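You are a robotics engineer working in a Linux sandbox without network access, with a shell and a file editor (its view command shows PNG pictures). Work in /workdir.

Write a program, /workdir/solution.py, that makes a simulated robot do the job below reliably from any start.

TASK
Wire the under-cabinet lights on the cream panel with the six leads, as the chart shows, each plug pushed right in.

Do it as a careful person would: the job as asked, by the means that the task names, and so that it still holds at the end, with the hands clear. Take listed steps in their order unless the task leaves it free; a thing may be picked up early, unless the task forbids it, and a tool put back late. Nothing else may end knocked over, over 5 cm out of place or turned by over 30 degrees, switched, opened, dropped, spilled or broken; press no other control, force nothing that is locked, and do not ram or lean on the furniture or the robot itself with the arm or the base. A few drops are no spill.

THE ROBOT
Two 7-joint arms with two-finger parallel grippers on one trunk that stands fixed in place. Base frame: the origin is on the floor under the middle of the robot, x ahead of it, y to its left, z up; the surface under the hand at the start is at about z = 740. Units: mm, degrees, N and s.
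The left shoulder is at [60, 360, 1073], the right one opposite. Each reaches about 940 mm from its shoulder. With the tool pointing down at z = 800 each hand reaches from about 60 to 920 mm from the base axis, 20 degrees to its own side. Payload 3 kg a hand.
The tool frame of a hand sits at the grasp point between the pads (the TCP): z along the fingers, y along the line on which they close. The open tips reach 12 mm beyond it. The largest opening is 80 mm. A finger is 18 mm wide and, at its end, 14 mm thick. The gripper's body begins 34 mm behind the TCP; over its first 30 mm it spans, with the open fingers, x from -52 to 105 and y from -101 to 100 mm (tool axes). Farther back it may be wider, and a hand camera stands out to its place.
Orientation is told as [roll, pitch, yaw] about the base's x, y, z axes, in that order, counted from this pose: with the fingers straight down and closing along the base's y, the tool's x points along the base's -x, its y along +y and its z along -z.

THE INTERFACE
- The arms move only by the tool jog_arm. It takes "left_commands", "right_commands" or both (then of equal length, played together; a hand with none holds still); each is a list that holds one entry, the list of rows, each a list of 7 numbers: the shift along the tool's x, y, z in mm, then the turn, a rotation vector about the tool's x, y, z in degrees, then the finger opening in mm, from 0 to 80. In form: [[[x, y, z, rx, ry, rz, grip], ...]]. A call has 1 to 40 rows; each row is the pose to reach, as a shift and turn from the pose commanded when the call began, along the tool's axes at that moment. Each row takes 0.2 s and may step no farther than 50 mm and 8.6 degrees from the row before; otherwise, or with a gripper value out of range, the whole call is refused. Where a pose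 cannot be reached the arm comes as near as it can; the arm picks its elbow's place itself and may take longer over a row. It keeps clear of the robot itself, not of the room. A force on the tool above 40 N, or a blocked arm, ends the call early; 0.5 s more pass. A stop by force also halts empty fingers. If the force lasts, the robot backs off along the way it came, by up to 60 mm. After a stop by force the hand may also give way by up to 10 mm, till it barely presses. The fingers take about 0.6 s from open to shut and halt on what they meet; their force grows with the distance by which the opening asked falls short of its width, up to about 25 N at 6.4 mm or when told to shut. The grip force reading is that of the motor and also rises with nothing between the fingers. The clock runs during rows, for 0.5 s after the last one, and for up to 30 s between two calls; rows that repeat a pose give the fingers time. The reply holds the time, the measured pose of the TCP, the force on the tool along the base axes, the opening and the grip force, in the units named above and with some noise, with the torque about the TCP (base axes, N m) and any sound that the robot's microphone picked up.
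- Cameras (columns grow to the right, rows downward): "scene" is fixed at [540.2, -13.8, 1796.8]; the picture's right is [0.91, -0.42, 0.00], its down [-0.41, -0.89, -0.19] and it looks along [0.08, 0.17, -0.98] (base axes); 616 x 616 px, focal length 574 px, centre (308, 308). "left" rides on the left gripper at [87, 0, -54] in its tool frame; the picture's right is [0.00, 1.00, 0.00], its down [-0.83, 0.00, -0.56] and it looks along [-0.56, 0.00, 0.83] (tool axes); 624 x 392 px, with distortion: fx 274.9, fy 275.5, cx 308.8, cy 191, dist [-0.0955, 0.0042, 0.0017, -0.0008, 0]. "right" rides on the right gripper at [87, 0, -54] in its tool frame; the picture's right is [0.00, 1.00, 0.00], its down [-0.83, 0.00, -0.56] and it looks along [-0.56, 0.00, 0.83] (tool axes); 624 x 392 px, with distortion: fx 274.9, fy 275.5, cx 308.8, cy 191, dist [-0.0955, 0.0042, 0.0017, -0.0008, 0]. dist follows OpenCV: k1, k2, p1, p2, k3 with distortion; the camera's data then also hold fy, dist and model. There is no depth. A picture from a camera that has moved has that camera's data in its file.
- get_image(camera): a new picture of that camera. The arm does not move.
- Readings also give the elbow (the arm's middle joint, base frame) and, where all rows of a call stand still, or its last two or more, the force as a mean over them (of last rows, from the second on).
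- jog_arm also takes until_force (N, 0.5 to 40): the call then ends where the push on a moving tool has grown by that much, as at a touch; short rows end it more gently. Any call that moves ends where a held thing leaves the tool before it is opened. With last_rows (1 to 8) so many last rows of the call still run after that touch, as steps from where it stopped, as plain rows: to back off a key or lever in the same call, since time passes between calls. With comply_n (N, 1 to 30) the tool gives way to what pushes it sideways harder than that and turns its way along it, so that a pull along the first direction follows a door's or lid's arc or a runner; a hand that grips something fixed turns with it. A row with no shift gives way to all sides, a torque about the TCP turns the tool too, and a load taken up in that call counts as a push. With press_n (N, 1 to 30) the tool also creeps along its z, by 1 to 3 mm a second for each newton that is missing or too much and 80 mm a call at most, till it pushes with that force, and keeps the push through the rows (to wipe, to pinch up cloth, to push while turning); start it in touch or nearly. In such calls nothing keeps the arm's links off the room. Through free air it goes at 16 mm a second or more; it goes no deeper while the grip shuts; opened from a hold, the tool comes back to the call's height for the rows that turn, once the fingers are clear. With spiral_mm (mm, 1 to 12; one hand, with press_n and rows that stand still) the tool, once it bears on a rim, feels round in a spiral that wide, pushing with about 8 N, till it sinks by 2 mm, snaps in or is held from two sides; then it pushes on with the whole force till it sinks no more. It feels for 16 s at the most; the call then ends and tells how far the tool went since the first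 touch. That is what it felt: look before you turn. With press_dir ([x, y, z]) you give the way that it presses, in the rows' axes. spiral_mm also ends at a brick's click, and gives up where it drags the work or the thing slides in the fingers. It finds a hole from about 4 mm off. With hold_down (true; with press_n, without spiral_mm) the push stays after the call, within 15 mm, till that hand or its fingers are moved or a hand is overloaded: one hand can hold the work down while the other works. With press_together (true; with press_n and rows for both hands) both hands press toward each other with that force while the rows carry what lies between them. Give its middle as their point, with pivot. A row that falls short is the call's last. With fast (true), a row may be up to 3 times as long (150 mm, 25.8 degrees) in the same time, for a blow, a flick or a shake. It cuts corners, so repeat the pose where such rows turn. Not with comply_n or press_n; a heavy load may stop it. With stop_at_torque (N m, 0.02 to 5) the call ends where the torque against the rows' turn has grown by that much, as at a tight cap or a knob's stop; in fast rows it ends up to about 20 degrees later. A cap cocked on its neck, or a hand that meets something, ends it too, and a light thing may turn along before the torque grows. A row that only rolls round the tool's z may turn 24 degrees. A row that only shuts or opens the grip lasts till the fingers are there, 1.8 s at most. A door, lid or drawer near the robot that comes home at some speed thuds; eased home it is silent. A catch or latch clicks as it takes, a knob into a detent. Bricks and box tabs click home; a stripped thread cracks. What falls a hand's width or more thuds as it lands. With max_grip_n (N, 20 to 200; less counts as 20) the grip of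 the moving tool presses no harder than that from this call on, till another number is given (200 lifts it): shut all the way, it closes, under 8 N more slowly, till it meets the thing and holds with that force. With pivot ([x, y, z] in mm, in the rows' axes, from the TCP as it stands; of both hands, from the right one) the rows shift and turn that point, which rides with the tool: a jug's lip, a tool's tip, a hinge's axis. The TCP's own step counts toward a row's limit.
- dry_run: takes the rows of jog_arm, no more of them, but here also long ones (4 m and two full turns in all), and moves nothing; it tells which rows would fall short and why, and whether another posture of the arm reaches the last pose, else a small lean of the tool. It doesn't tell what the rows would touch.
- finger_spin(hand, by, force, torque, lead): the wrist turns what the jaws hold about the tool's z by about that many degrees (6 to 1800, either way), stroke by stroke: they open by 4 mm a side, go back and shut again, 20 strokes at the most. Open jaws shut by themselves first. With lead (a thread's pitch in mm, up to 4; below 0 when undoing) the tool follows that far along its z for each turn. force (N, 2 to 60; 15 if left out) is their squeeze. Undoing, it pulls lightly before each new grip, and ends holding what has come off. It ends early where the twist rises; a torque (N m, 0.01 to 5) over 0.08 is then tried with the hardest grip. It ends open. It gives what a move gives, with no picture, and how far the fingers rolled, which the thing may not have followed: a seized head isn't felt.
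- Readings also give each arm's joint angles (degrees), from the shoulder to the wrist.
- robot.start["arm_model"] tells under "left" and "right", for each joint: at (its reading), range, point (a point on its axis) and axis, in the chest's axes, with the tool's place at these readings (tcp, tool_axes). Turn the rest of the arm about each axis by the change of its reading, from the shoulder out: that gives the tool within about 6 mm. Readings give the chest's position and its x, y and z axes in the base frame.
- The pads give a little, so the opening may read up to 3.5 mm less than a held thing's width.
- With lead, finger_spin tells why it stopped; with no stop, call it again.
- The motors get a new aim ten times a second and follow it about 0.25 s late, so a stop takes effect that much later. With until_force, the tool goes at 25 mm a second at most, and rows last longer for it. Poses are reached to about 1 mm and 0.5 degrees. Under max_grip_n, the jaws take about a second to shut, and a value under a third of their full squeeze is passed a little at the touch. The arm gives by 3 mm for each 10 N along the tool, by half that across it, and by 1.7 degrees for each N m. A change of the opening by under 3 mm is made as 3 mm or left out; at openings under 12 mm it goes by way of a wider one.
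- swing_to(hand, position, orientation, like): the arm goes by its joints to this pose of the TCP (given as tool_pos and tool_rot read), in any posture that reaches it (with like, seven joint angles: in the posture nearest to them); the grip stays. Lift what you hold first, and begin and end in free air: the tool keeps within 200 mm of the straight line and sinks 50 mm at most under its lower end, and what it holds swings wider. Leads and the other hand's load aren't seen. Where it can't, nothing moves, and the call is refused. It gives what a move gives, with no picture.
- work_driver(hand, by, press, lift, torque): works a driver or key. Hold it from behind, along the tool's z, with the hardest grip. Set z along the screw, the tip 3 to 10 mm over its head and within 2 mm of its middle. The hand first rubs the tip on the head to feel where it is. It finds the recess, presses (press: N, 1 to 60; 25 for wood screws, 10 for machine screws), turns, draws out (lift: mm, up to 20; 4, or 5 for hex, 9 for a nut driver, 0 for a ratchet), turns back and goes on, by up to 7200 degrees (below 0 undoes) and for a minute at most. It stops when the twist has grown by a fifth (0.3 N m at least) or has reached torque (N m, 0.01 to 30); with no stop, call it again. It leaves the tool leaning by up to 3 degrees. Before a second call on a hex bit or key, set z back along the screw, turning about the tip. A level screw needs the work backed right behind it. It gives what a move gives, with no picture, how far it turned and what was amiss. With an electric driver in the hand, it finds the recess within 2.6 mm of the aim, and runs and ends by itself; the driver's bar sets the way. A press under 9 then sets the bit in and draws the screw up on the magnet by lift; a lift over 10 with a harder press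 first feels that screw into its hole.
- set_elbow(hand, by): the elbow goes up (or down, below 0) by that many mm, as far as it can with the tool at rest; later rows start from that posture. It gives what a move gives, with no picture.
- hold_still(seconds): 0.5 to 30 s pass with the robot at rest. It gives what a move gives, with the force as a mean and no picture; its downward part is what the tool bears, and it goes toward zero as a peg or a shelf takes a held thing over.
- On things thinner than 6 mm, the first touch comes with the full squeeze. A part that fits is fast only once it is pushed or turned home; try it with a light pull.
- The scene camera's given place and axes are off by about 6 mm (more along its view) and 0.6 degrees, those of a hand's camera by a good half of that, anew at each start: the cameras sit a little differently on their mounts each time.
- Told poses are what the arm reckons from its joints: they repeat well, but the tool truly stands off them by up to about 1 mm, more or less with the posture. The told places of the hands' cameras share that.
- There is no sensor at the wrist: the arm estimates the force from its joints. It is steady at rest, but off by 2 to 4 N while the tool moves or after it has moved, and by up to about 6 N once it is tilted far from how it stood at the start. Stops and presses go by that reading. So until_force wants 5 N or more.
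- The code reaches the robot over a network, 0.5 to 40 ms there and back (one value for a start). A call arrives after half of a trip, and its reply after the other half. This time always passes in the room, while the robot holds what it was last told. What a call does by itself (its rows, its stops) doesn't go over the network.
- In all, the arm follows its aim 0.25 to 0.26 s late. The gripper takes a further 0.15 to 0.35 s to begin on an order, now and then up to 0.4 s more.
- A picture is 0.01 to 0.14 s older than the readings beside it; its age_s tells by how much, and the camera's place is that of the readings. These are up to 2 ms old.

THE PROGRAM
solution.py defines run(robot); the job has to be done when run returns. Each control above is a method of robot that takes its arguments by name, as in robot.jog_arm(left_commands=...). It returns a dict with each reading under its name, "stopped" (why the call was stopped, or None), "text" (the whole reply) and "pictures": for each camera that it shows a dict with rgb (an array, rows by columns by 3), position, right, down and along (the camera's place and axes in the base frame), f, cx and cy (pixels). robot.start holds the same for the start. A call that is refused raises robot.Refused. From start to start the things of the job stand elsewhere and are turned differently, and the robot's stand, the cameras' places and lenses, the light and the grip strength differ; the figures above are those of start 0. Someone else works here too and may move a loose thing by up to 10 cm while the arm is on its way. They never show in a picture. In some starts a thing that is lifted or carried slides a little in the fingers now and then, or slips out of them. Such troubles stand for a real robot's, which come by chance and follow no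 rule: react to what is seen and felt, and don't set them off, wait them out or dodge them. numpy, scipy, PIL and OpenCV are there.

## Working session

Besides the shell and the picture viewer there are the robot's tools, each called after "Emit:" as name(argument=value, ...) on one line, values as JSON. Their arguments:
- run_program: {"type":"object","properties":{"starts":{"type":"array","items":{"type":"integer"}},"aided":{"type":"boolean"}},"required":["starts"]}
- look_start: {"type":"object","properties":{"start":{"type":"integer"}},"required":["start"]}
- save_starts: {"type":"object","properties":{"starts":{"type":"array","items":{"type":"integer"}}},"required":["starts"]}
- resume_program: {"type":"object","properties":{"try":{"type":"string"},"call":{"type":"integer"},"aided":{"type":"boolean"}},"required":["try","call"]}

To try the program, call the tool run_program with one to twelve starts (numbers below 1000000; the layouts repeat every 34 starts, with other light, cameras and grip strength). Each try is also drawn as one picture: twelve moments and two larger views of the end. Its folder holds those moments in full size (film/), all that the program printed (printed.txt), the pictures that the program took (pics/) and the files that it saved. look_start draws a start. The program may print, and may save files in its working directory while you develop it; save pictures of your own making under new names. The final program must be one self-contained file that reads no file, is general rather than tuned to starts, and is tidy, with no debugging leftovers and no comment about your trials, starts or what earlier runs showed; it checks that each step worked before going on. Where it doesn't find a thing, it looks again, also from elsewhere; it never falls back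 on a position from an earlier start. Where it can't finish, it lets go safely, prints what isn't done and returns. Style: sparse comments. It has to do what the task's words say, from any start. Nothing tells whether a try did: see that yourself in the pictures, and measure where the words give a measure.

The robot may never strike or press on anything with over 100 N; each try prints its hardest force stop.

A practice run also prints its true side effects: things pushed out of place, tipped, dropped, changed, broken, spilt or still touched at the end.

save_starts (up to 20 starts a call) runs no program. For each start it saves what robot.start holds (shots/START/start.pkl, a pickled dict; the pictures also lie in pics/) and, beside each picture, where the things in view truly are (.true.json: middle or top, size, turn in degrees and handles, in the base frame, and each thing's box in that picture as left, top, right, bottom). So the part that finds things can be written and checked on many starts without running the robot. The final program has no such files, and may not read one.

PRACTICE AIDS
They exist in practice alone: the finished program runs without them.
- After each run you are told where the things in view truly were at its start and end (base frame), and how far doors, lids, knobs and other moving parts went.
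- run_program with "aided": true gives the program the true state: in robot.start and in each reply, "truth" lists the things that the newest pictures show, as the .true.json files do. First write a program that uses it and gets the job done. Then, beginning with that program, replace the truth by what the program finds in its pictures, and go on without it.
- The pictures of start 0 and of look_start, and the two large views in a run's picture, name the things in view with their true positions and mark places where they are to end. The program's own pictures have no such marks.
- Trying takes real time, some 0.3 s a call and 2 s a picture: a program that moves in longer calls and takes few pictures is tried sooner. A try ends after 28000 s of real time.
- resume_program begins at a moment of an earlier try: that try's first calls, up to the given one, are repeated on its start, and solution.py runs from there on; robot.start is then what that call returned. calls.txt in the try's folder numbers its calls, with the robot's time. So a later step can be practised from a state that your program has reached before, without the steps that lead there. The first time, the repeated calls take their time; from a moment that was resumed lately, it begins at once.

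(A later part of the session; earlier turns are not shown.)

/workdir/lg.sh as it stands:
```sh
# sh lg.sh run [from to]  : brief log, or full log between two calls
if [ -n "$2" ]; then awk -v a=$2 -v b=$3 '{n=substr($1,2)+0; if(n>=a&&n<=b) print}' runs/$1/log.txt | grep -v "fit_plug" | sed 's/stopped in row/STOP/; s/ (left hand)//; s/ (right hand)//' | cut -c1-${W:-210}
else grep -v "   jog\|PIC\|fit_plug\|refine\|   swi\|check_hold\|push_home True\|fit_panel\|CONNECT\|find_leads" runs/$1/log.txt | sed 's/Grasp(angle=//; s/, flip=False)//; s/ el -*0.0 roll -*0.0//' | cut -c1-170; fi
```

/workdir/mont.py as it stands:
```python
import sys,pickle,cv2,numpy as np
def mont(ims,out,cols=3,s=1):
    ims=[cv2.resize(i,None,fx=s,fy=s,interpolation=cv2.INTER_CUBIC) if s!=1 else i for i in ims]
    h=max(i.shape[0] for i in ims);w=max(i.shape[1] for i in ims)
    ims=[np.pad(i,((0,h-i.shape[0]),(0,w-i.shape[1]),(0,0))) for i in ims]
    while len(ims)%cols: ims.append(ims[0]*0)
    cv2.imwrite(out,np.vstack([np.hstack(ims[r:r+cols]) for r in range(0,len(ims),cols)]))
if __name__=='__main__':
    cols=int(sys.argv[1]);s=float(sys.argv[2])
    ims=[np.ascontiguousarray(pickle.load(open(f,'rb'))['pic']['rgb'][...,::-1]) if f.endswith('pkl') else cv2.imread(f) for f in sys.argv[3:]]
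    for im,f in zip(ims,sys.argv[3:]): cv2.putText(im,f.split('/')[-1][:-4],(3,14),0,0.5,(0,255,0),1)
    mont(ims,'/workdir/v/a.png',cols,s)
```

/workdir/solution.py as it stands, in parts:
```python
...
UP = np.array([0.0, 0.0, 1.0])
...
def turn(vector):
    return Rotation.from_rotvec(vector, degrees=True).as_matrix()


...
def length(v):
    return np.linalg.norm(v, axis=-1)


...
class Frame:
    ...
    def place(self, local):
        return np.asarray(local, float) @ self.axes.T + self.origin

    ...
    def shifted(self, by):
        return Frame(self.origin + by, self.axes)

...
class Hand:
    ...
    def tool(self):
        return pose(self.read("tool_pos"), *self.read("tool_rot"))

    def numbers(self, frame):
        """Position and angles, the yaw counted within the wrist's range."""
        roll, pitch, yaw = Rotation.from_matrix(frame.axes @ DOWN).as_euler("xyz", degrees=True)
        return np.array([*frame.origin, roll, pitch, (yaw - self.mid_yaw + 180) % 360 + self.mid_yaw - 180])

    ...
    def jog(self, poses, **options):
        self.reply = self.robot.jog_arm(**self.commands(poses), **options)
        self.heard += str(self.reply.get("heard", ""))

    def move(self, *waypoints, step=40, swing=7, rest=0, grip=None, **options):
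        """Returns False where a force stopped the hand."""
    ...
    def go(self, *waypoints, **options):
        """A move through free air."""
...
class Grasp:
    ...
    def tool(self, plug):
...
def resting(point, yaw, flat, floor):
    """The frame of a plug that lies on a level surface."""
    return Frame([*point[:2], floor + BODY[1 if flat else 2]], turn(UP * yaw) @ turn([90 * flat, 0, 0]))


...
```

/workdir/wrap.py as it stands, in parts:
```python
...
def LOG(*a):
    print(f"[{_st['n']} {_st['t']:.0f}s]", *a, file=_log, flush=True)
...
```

View /workdir/v/a.png

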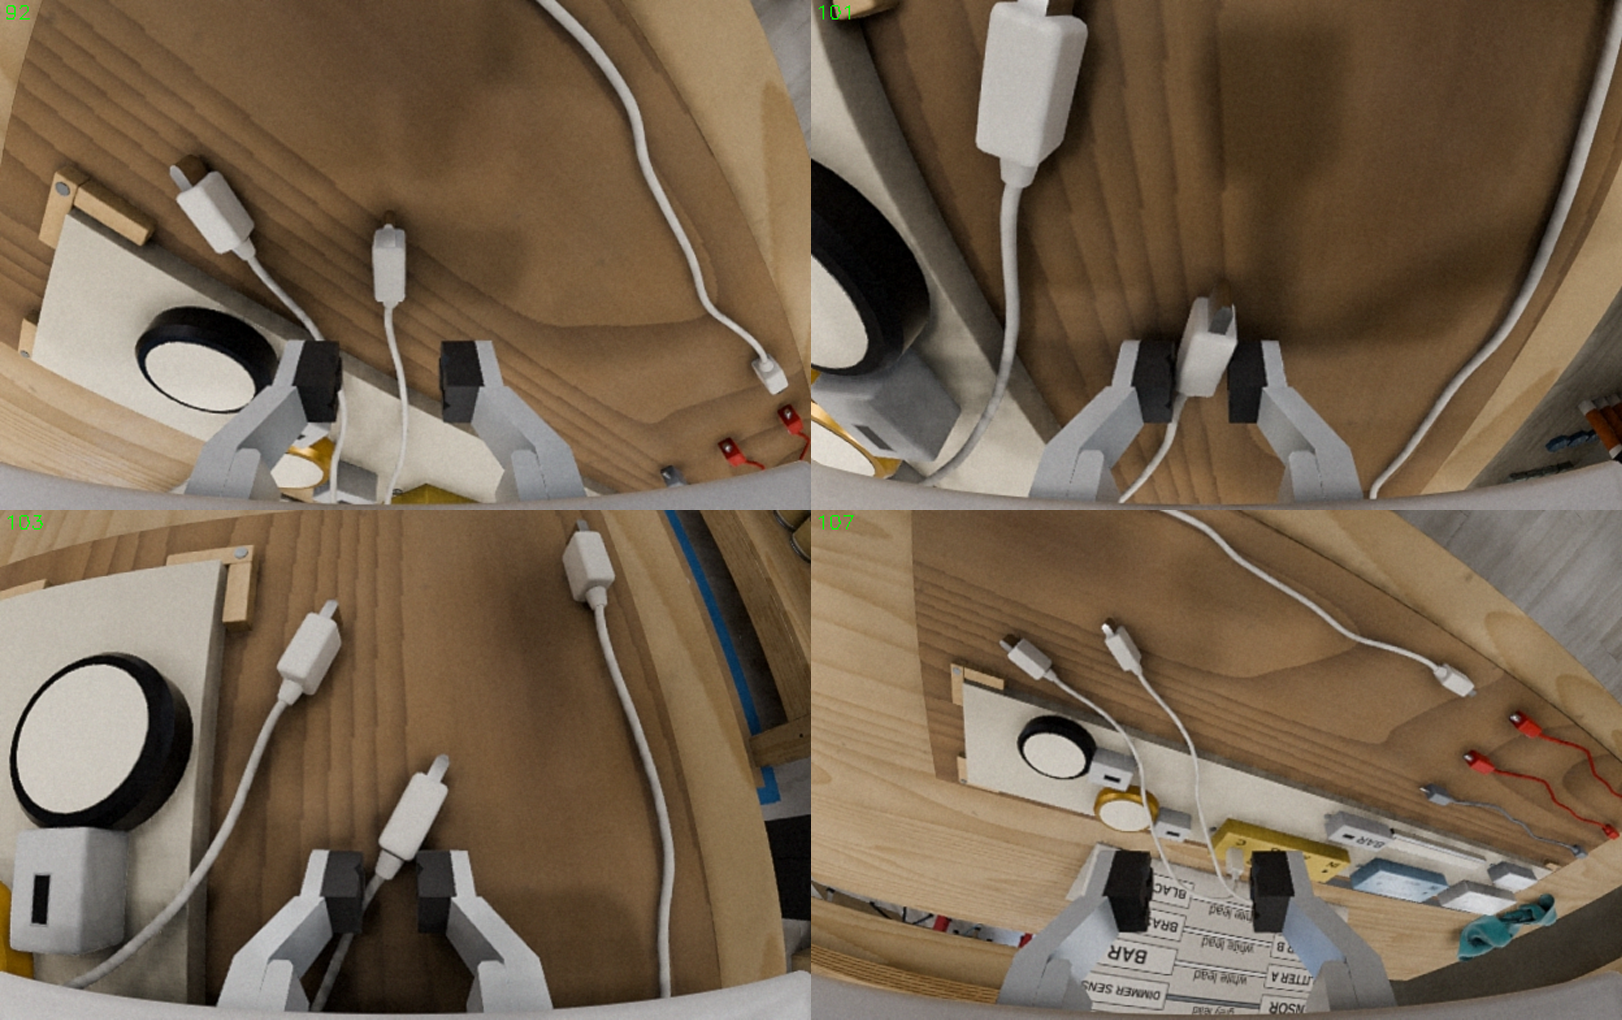

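```bash
cd /workdir; cat > exp1.py <<'E'

def _truth(robot, h):
    out = robot.get_image(camera=h.side)
    t = min((t for t in out["truth"] if "plug" in t["name"]), key=lambda t: length(np.array(t["centre"]) - h.tool.origin))
    LOG("TRUTH", t["centre"], t["tilt"], t["yaw"], t["foot_top_z"], "tool", h.tool.origin)
def _run(robot):
    h = Hand(robot, "right"); h.grip = 0
    frame = resting([661.0, -85.5], -93.5, False, 747)
    lift, grasp = Grasp(90, 15), Grasp(41, 21)
    _truth(robot, h)
    if MODE == "cage":
        h.move(grip=15.3); h.move(grip=GAP, rest=1)
        _truth(robot, h)
        h.go(*[Grasp(*n).tool(frame) for n in np.linspace((90, 15), (41, 21), 4)], swing=5, rest=1)
    else:
        c = h.aim.place([0, 0, 8]); side = h.aim.axes[:, 1]
        poses = [Frame(c, turn(side * a)) @ Frame(-c, np.eye(3)) @ h.aim for a in [0, 0, 0, 0, *np.linspace(0, -49, 13)[1:], -49, -49]]
        LOG(h.numbers(poses[-1]))
        h.jog(poses, press_n=GAP, press_dir=(-UP @ h.aim.axes).tolist()); h.aim = h.tool
    _truth(robot, h)
    h.move(grip=0, rest=1)
    h.go(h.aim.shifted(30 * UP), step=15, rest=1)
    _truth(robot, h)
E
(cat src/[0-9]*.py wrap.py exp1.py; echo 'MODE,GAP="cage",12.0') > solution.py
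```

```text
(no output)
```

Emit:
resume_program(try="015_start4", call=99, aided=true)

```text
start 4: the program ran to its end; ended at 171 s after 9 calls; force stops 0; side effects: lights lead white4 b is still touched; picture: runs/016_start4/film.png
truly, at the start (base frame, mm): red supply lead middle [570.0, 395.0, 749.0]; red supply plug middle [570.0, 561.0, 754.0], turned -75.0 degrees; red supply plug middle [570.0, 229.0, 754.0], turned -53.0 degrees; red supply lead middle [622.0, 395.0, 749.0]; red supply plug middle [622.0, 561.0, 754.0], turned -75.0 degrees; red supply plug middle [622.0, 229.0, 754.0], turned -53.0 degrees; grey sensor lead middle [674.0, 395.0, 749.0]; grey sensor plug middle [674.0, 563.0, 754.0], turned -79.0 degrees; grey sensor plug middle [674.0, 227.0, 754.0], turned -57.0 degrees; white lamp lead middle [570.0, -35.0, 749.0]; white lamp plug middle [570.0, 130.0, 754.0], turned -71.0 degrees; white lamp plug middle [570.0, -201.0, 754.0], turned -59.0 degrees; white lamp lead middle [622.0, -35.0, 749.0]; white lamp plug middle [622.0, 130.0, 754.0], turned -71.0 degrees; white lamp plug middle [622.0, -201.0, 754.0], turned -59.0 degrees; white lamp lead middle [674.0, -35.0, 749.0]
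truly, at the end (base frame, mm): red supply lead middle [570.0, 395.0, 749.0]; red supply plug middle [570.0, 561.0, 754.0], turned -76.0 degrees; red supply plug middle [570.0, 229.0, 754.0], turned -50.0 degrees; red supply lead middle [622.0, 395.0, 749.0]; red supply plug middle [622.0, 561.0, 754.0], turned -76.0 degrees; red supply plug middle [622.0, 229.0, 754.0], turned -50.0 degrees; grey sensor lead middle [674.0, 395.0, 749.0]; grey sensor plug middle [674.0, 563.0, 754.0], turned -170.0 degrees; grey sensor plug middle [674.0, 227.0, 754.0], turned -1.0 degrees; white lamp lead middle [570.0, -35.0, 749.0]; white lamp plug middle [570.0, 130.0, 754.0], turned -173.0 degrees; white lamp plug middle [570.0, -201.0, 754.0], turned -5.0 degrees; white lamp lead middle [739.0, 23.0, 797.0]; white lamp plug middle [816.0, 105.0, 791.0], turned -90.0 degrees; white lamp plug middle [660.0, -88.0, 794.0], turned 87.0 degrees; white lamp lead middle [768.0, -36.0, 794.0]
```

```bash
cd /workdir; sh lg.sh 016_start4 0 99 | sed 's/ q \[[^]]*\]//' | grep -v PIC; (cat src/[0-9]*.py wrap.py exp1.py; echo 'MODE,GAP="pivot",18') > solution.py
```

```text
[1 0s] TRUTH [661.0, -87.0, 754.0] 90 121.0 [746.0, 762.0] tool [661.4 -83.9 762.9]
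[2 164s]    jog r 1  [661.4, -83.9, 763.0] [0.1, 0.1, 86.3] F [1.2, 0.2, 0.5] o 15.0   
[3 165s]    jog r 2  [661.4, -83.9, 763.0] [0.1, 0.1, 86.3] F [1.3, 0.1, 0.6] o 11.7   
[4 165s] TRUTH [661.0, -90.0, 754.0] 90 -37.0 [746.0, 762.0] tool [661.4 -83.9 763. ]
[5 168s]    jog r 14  [661.1, -76.0, 767.4] [-0.3, 49.1, 86.5] F [2.0, -0.5, 3.4] o 11.7   
[6 168s] TRUTH [660.0, -87.0, 766.0] 138 87.0 [745.0, 788.0] tool [661.1 -76.  767.4]
[7 169s]    jog r 2  [661.5, -76.5, 767.1] [-0.3, 49.0, 86.5] F [1.0, 0.0, 2.4] o 11.1   
[8 170s]    jog r 3  [661.1, -77.5, 795.9] [-0.2, 49.1, 86.5] F [0.9, -0.1, -1.1] o 11.1   
[9 170s] TRUTH [660.0, -88.0, 794.0] 138 87.0 [773.0, 816.0] tool [661.1 -77.5 795.9]
```

Emit:
resume_program(try="015_start4", call=99, aided=true)

```text
start 4: the program ran to its end; ended at 169 s after 6 calls; force stops 0; side effects: lights lead white4 b is still touched; picture: runs/017_start4/film.png
truly, at the start (base frame, mm): red supply lead middle [570.0, 395.0, 749.0]; red supply plug middle [570.0, 561.0, 754.0], turned -75.0 degrees; red supply plug middle [570.0, 229.0, 754.0], turned -53.0 degrees; red supply lead middle [622.0, 395.0, 749.0]; red supply plug middle [622.0, 561.0, 754.0], turned -75.0 degrees; red supply plug middle [622.0, 229.0, 754.0], turned -53.0 degrees; grey sensor lead middle [674.0, 395.0, 749.0]; grey sensor plug middle [674.0, 563.0, 754.0], turned -79.0 degrees; grey sensor plug middle [674.0, 227.0, 754.0], turned -57.0 degrees; white lamp lead middle [570.0, -35.0, 749.0]; white lamp plug middle [570.0, 130.0, 754.0], turned -71.0 degrees; white lamp plug middle [570.0, -201.0, 754.0], turned -59.0 degrees; white lamp lead middle [622.0, -35.0, 749.0]; white lamp plug middle [622.0, 130.0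, 754.0], turned -71.0 degrees; white lamp plug middle [622.0, -201.0, 754.0], turned -59.0 degrees; white lamp lead middle [674.0, -35.0, 749.0]
truly, at the end (base frame, mm): red supply lead middle [570.0, 395.0, 749.0]; red supply plug middle [570.0, 561.0, 754.0], turned 7.0 degrees; red supply plug middle [570.0, 229.0, 754.0], turned -175.0 degrees; red supply lead middle [622.0, 395.0, 749.0]; red supply plug middle [622.0, 561.0, 754.0], turned 9.0 degrees; red supply plug middle [622.0, 229.0, 754.0], turned -174.0 degrees; grey sensor lead middle [674.0, 395.0, 749.0]; grey sensor plug middle [674.0, 563.0, 754.0], turned 0.0 degrees; grey sensor plug middle [674.0, 227.0, 754.0], turned -171.0 degrees; white lamp lead middle [570.0, -35.0, 749.0]; white lamp plug middle [570.0, 130.0, 754.0], turned -2.0 degrees; white lamp plug middle [570.0, -201.0, 754.0], turned 174.0 degrees; white lamp lead middle [738.0, 18.0, 834.0]; white lamp plug middle [816.0, 105.0, 791.0], turned -90.0 degrees; white lamp plug middle [661.0, -94.0, 782.0], turned -94.0 degrees; white lamp lead middle [768.0, -36.0, 794.0]
```

```bash
cd /workdir; sh lg.sh 017_start4 0 99 | sed 's/ q \[[^]]*\]//' | grep -v PIC; python3 mont.py 4 0.7 $(ls runs/016_start4/pics/*right.png | tail -4) $(ls runs/017_start4/pics/*right.png | tail -3)
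```

```text
[1 0s] TRUTH [661.0, -87.0, 754.0] 90 121.0 [746.0, 762.0] tool [661.4 -83.9 762.9]
[1 0s] [661.  -89.9 760.2   0.2 -48.9  86.2]
[2 167s]    jog r 18 {'press_n': 18} [664.2, -97.5, 775.8] [-0.2, -43.4, 85.6] F [-5.9, -1.1, 30.8] o 11.1   
[3 167s] TRUTH [664.0, -94.0, 768.0] 50 -95.0 [748.0, 788.0] tool [664.2 -97.5 775.8]
[4 168s]    jog r 2  [664.3, -97.5, 775.8] [-0.2, -43.4, 85.6] F [-5.6, -1.0, 31.1] o 11.1   
[5 169s]    jog r 3  [660.5, -98.3, 789.7] [-0.1, -49.1, 86.6] F [0.8, 0.5, -1.5] o 11.1   
[6 169s] TRUTH [661.0, -94.0, 782.0] 45 -94.0 [761.0, 803.0] tool [660.5 -98.3 789.7]
```

View /workdir/v/a.png

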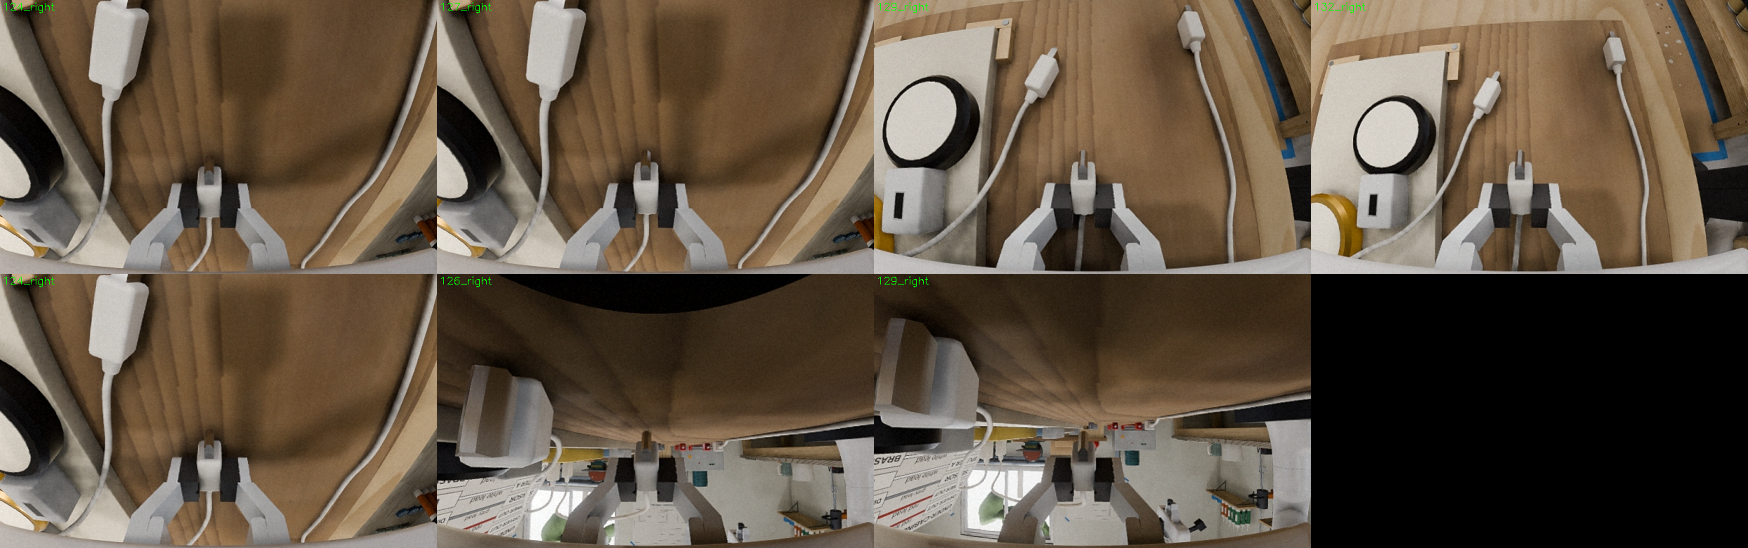

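```bash
cd /workdir && ls && cat src/1_head.py && cat src/3_hand.py && cat src/4_plan.py
```

```text
ba0.pkl
ba0.py
ba1.py
ba1_0.pkl
ba1_22.pkl
ba1_8.pkl
base.py
build.sh
dev.py
ed.py
ex1.py
ex2.py
ex3.py
ex4.py
ex5.py
ex6.py
exp1.py
keep_010.py
kin.py
lg.sh
lib0.py
mont.py
mount_0_left.pkl
mount_0_right.pkl
mount_22_left.pkl
mount_22_right.pkl
mount_8_left.pkl
mount_8_right.pkl
pics
pm.py
runs
shots
solution.py
src
start0
t1.py
t10.py
t2.py
t3.py
t4.py
t5.py
t6.py
t7.py
t8.py
t9.py
v
wrap.py
"""Wires the under-cabinet light panel: six leads, twelve plugs. Units: mm, degrees, N."""
import itertools
from dataclasses import dataclass, replace

import cv2
import numpy as np
from scipy.optimize import least_squares, linear_sum_assignment
from scipy.spatial.transform import Rotation

# Panel frame: origin in the mouth of SPLITTER IN, y toward the driver, x away from the leads.
SOCKETS = {
    "DRIVER OUT": (0, 265), "DIMMER IN": (0, 173), "DIMMER SENSE": (0, 130), "DIMMER OUT": (0, 87),
    "SPLITTER IN": (0, 0), "SPLITTER A": (0, -40), "SPLITTER B": (0, -80), "SPLITTER C": (0, -120),
    "BRASS PUCK": (-2, -190), "BLACK PUCK": (-58, -265), "BAR": (-70, -23), "SENSOR": (-70, 265),
}
CHART = [
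    ("white", "BRASS PUCK", "SPLITTER B"), ("white", "BLACK PUCK", "SPLITTER C"), ("white", "SPLITTER A", "BAR"),
    ("red", "SPLITTER IN", "DIMMER OUT"), ("red", "DIMMER IN", "DRIVER OUT"), ("grey", "DIMMER SENSE", "SENSOR"),
]
COLOUR = {socket: colour for colour, *ends in CHART for socket in ends}
PARTNER = {a: b for _, *ends in CHART for a, b in (ends, ends[::-1])}
# In this order no seated plug stands where the hand has to lean.
ORDER = ["SPLITTER C", "SPLITTER B", "BRASS PUCK", "BLACK PUCK", "SPLITTER A", "BAR",
         "SPLITTER IN", "DIMMER OUT", "DRIVER OUT", "DIMMER IN", "SENSOR", "DIMMER SENSE"]
PANEL_TOP, BOARD, TABLE = -24, -33, -39
PANEL_EDGES = (-93, 32, -400, 385)
BLOCKS = [  # x from, x to, y from, y to, top
    (-26, 26, 240, 370, 0), (-26, 26, 65, 195, 0), (-26, 26, -140, 20, 0),
    (-83, -57, 250, 330, 0), (-83, -57, -43, 27, 0), (-82, -58, 30, 210, -11),
    (-15, 11, -210, -175, 0), (-32, 28, -270, -210, -6), (-71, -45, -285, -250, 0), (-88, -28, -345, -285, -6),
    (*PANEL_EDGES, PANEL_TOP), (-104, 43, -411, -370, -19), (-104, 43, 355, 396, -19),
]
SPLITTER_MIDDLE, DIMMER_MIDDLE = (0, -60), (0, 130)
TABLE_Z = 740

# Plug frame: origin in the middle of the body, x toward the nose, z across the wide face.
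BODY = np.array([13.0, 6.0, 8.0])
ROUND = 2.2
NOSE = {"white": 9, "red": 10, "grey": 14}
HOLE = {"white": (5.8, 13.3), "red": (6.3, 6.3), "grey": (4.3, 4.3)}
CORD = 290
SPAN = 255  # from a seated plug to its loose mate

UP = np.array([0.0, 0.0, 1.0])


class Trouble(Exception):
    """A step did not work out."""


def turn(vector):
    return Rotation.from_rotvec(vector, degrees=True).as_matrix()


def unit(v):
    return v / np.linalg.norm(v, axis=-1, keepdims=True)


def heading(angle):
    return np.array([np.cos(np.radians(angle)), np.sin(np.radians(angle)), 0.0])


def bearing(v):
    return np.degrees(np.arctan2(v[1], v[0]))


def length(v):
    return np.linalg.norm(v, axis=-1)


def first(option):
    return option[0]


class Frame:
    def __init__(self, origin, axes):
        self.origin, self.axes = np.asarray(origin, float), np.asarray(axes, float)

    def place(self, local):
        return np.asarray(local, float) @ self.axes.T + self.origin

    def local(self, points):
        return (points - self.origin) @ self.axes

    def __matmul__(self, other):
        return Frame(self.place(other.origin), self.axes @ other.axes)

    def inverse(self):
        return Frame(-self.origin @ self.axes, self.axes.T)

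    def shifted(self, by):
        return Frame(self.origin + by, self.axes)

    def nudged(self, by):
        """Shifted by by[:3] and turned by by[3:], both in its own axes."""
        return self @ Frame(by[:3], turn(by[3:]))


def socket_at(panel, name):
    return panel.place([*SOCKETS[name], 0])


def segment_distance(points, a, b):
    along = np.clip((points - a) @ (b - a) / max((b - a) @ (b - a), 1e-6), 0, 1)
    return length(points - a - along[..., None] * (b - a))


def box_distance(points, half):
    q = np.abs(points) - half
    return length(np.maximum(q, 0)) + np.minimum(q.max(-1), 0)


DOWN = np.diag([-1.0, 1.0, -1.0])
CAMERA = np.array([87.0, 0.0, -54.0])


def pose(origin, roll=0.0, pitch=0.0, yaw=0.0):
    return Frame(origin, Rotation.from_euler("xyz", [roll, pitch, yaw], degrees=True).as_matrix() @ DOWN)


class Hand:
    def __init__(self, robot, side):
        self.robot, self.side, self.reply = robot, side, robot.start
        self.sign = 1 if side == "left" else -1
        self.shoulder = np.add(robot.start["chest position"], robot.start["arm_model"][side]["point"][0])
        self.mid_yaw = -40 if side == "left" else 70
        self.aim, self.grip = self.tool, min(self.read("opening"), 80.0)
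        self.mount, self.white, self.panel_z = np.zeros(6), None, None
        self.heard = ""

    def read(self, name):
        return np.array(self.reply[f"{self.side}_{name}"], float)[()]

    @property
    def tool(self):
        return pose(self.read("tool_pos"), *self.read("tool_rot"))

    def numbers(self, frame):
        """Position and angles, the yaw counted within the wrist's range."""
        roll, pitch, yaw = Rotation.from_matrix(frame.axes @ DOWN).as_euler("xyz", degrees=True)
        return np.array([*frame.origin, roll, pitch, (yaw - self.mid_yaw + 180) % 360 + self.mid_yaw - 180])

    def path(self, waypoints, step, swing):
        poses, last = [], self.numbers(self.aim)
        for goal in map(self.numbers, waypoints):
            count = max(1, int(np.ceil(max(length((goal - last)[:3]) / step, length((goal - last)[3:]) / swing))))
            poses += [pose(n[:3], *n[3:]) for n in np.linspace(last, goal, count + 1)[1:]]
            last = goal
        return poses

    def commands(self, poses):
        steps = [self.aim.inverse() @ p for p in poses]
        rows = [[*map(float, [*s.origin, *Rotation.from_matrix(s.axes).as_rotvec(degrees=True), self.grip])] for s in steps]
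        return {f"{self.side}_commands": [rows]}

    def jog(self, poses, **options):
        self.reply = self.robot.jog_arm(**self.commands(poses), **options)
        self.heard += str(self.reply.get("heard", ""))

    def move(self, *waypoints, step=40, swing=7, rest=0, grip=None, **options):
        """Returns False where a force stopped the hand."""
        self.grip = self.grip if grip is None else grip
        poses = self.path(waypoints or [self.aim], step, swing)
        poses += poses[-1:] * rest
        for k in range(0, len(poses), 20):
            self.jog(poses[k:k + 20], **options)
            if self.reply["stopped"]:
                line = self.path(poses[k:k + 20], 0.25, 1)
                self.aim = min(line, key=lambda p: length(p.origin - self.tool.origin))
                if length(self.aim.origin - self.tool.origin) > 3:
                    self.aim = self.tool
                return False
            self.aim = poses[k:k + 20][-1]
        return True

    def go(self, *waypoints, **options):
        """A move through free air."""
        if not self.move(*waypoints, **options):
            raise Trouble(f"the {self.side} hand was stopped on its way")
        miss = self.aim.inverse() @ self.tool
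        if length(miss.origin) > 3.5 or np.trace(miss.axes) < 2.997:
            self.aim = self.tool
            return False
        return True

    def look(self):
        return View(self.robot.get_image(camera=self.side)["pictures"][self.side], self.mount)

    def stretch(self, frame):
        """Distance of the wrist from the shoulder."""
        x, y, z = frame.local(self.shoulder)
        return np.hypot(np.hypot(x, y) - 88, z + 207)

    def twist(self, frame):
        """How far the last joint would stand from the middle of its range."""
        return abs(self.sign * (self.numbers(frame)[5] - bearing(frame.origin - self.shoulder)) + 45)

    def at_height(self, z):
        return self.aim.shifted(UP * (z - self.aim.origin[2]))

    def rise(self, z):
        if self.aim.origin[2] < z - 1:
            self.go(self.at_height(z))

    def swing(self, origin):
        """To a place in free air, with the fingers down and the elbow on top."""
        out = self.sign * bearing(origin - self.shoulder)
        like = [-out, (length((origin - self.shoulder)[:2]) - 520) / 7, 0, 125, 0, 55, -out]
        try:
            self.reply = self.robot.swing_to(hand=self.side, position=list(map(float, origin)), orientation=[0, 0, 0],
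                                             like=list(map(float, like)))
            self.aim = self.tool if self.reply["stopped"] else pose(origin)
        except self.robot.Refused:
            self.go(pose(origin))


def shell(outline_xz, y0, y1, pitch=7):
    """Points on the sides of a prism of the tool's frame."""
    corners = np.array(outline_xz, float)
    ring = np.concatenate([np.linspace(a, b, 2 + int(length(b - a) / pitch))[:-1] for a, b in zip(corners, np.roll(corners, -1, 0))])
    return np.array([(x, y, z) for x, z in ring for y in np.linspace(y0, y1, 2 + int(abs(y1 - y0) / pitch))])


PALM = np.concatenate([
    shell([(-23, -35), (23, -35), (31, -60), (31, -95), (-31, -95), (-31, -60)], -101, 101, 10),
    shell([(-52, -45), (-30, -45), (-30, -83), (-52, -83)], -18, 18),
    shell([(97, -47), (108, -67), (90, -81), (28, -100), (28, -88), (77, -61)], -12, 12),
    shell([(-45, -100), (45, -100), (45, -170), (-45, -170)], -35, 35, 14),
])


def hand_points(opening):
    finger = np.concatenate([shell([(-9, 12), (9, 12), (9, -8), (-9, -8)], 0, 14, 6),
                             shell([(-9, -8), (9, -8), (10, -35), (-10, -35)], 8, 26, 9)]) + [0, opening / 2, 0]
    return np.concatenate([PALM, finger, finger * [1, -1, 1]])


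def clearance(tool, opening, boxes):
    """Least gap between the hand and the boxes; the fingertips may come nearer than the rest."""
    local = hand_points(opening)
    points, bonus = tool.place(local), 3.0 * (local[:, 2] > 0)
    near = [(frame, half) for frame, half in boxes if box_distance(frame.local(tool.origin), half) < 190]
    return min([20, *((box_distance(frame.local(points), half) + bonus).min() for frame, half in near)])


@dataclass
class Grasp:
    angle: float  # between the fingers and the plug's nose
    back: float  # of the TCP behind the body's front face
    roll: float = 0
    flip: bool = False  # the camera on the cord's side

    def tool(self, plug):
        nose = plug.axes[:, 0]
        up = turn(nose * self.roll) @ unit(UP - nose * nose[2])
        c, s = heading(self.angle)[:2]
        x, z = (s * nose + c * up) * (-1 if self.flip else 1), c * nose - s * up
        height = 12 * s + 9 * abs(c) - (3 if is_flat(plug) else 4)
        return Frame(plug.origin + (BODY[0] - self.back) * nose + height * up, np.column_stack([x, np.cross(z, x), z]))


def is_flat(plug):
    return abs(plug.axes[2, 1]) > abs(plug.axes[2, 2])


def resting(point, yaw, flat, floor):
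    """The frame of a plug that lies on a level surface."""
    return Frame([*point[:2], floor + BODY[1 if flat else 2]], turn(UP * yaw) @ turn([90 * flat, 0, 0]))


def squeezed(tool, plug, flat):
    """The plug's frame in the tool's, once the pads have centred and squared it."""
    hold = tool.inverse() @ plug
    nose, across = unit(hold.axes[:, 0] * [1, 0, 1]), np.array([0.0, 1.0, 0.0])
    side = np.cross(across, nose) if flat else across
    return Frame(hold.origin * [1, 0, 1], np.column_stack([nose, side, np.cross(nose, side)]))


def seated(hold, mouth, lean):
    """The tool's frame with the held plug home in a socket, leaning toward the bearing `lean`."""
    nose, across = hold.axes[:, 0], np.array([0.0, 1.0, 0.0])
    toward = unit(np.cross(across, nose))
    axes = np.column_stack([-UP, heading(lean), np.cross(-UP, heading(lean))]) @ np.array([nose, toward, np.cross(nose, toward)])
    return Frame(mouth - axes @ hold.place([BODY[0], 0, 0]), axes)


@dataclass(eq=False)
class Plug:
    colour: str
    frame: Frame
    mate: "Plug" = None
    socket: str = None
```

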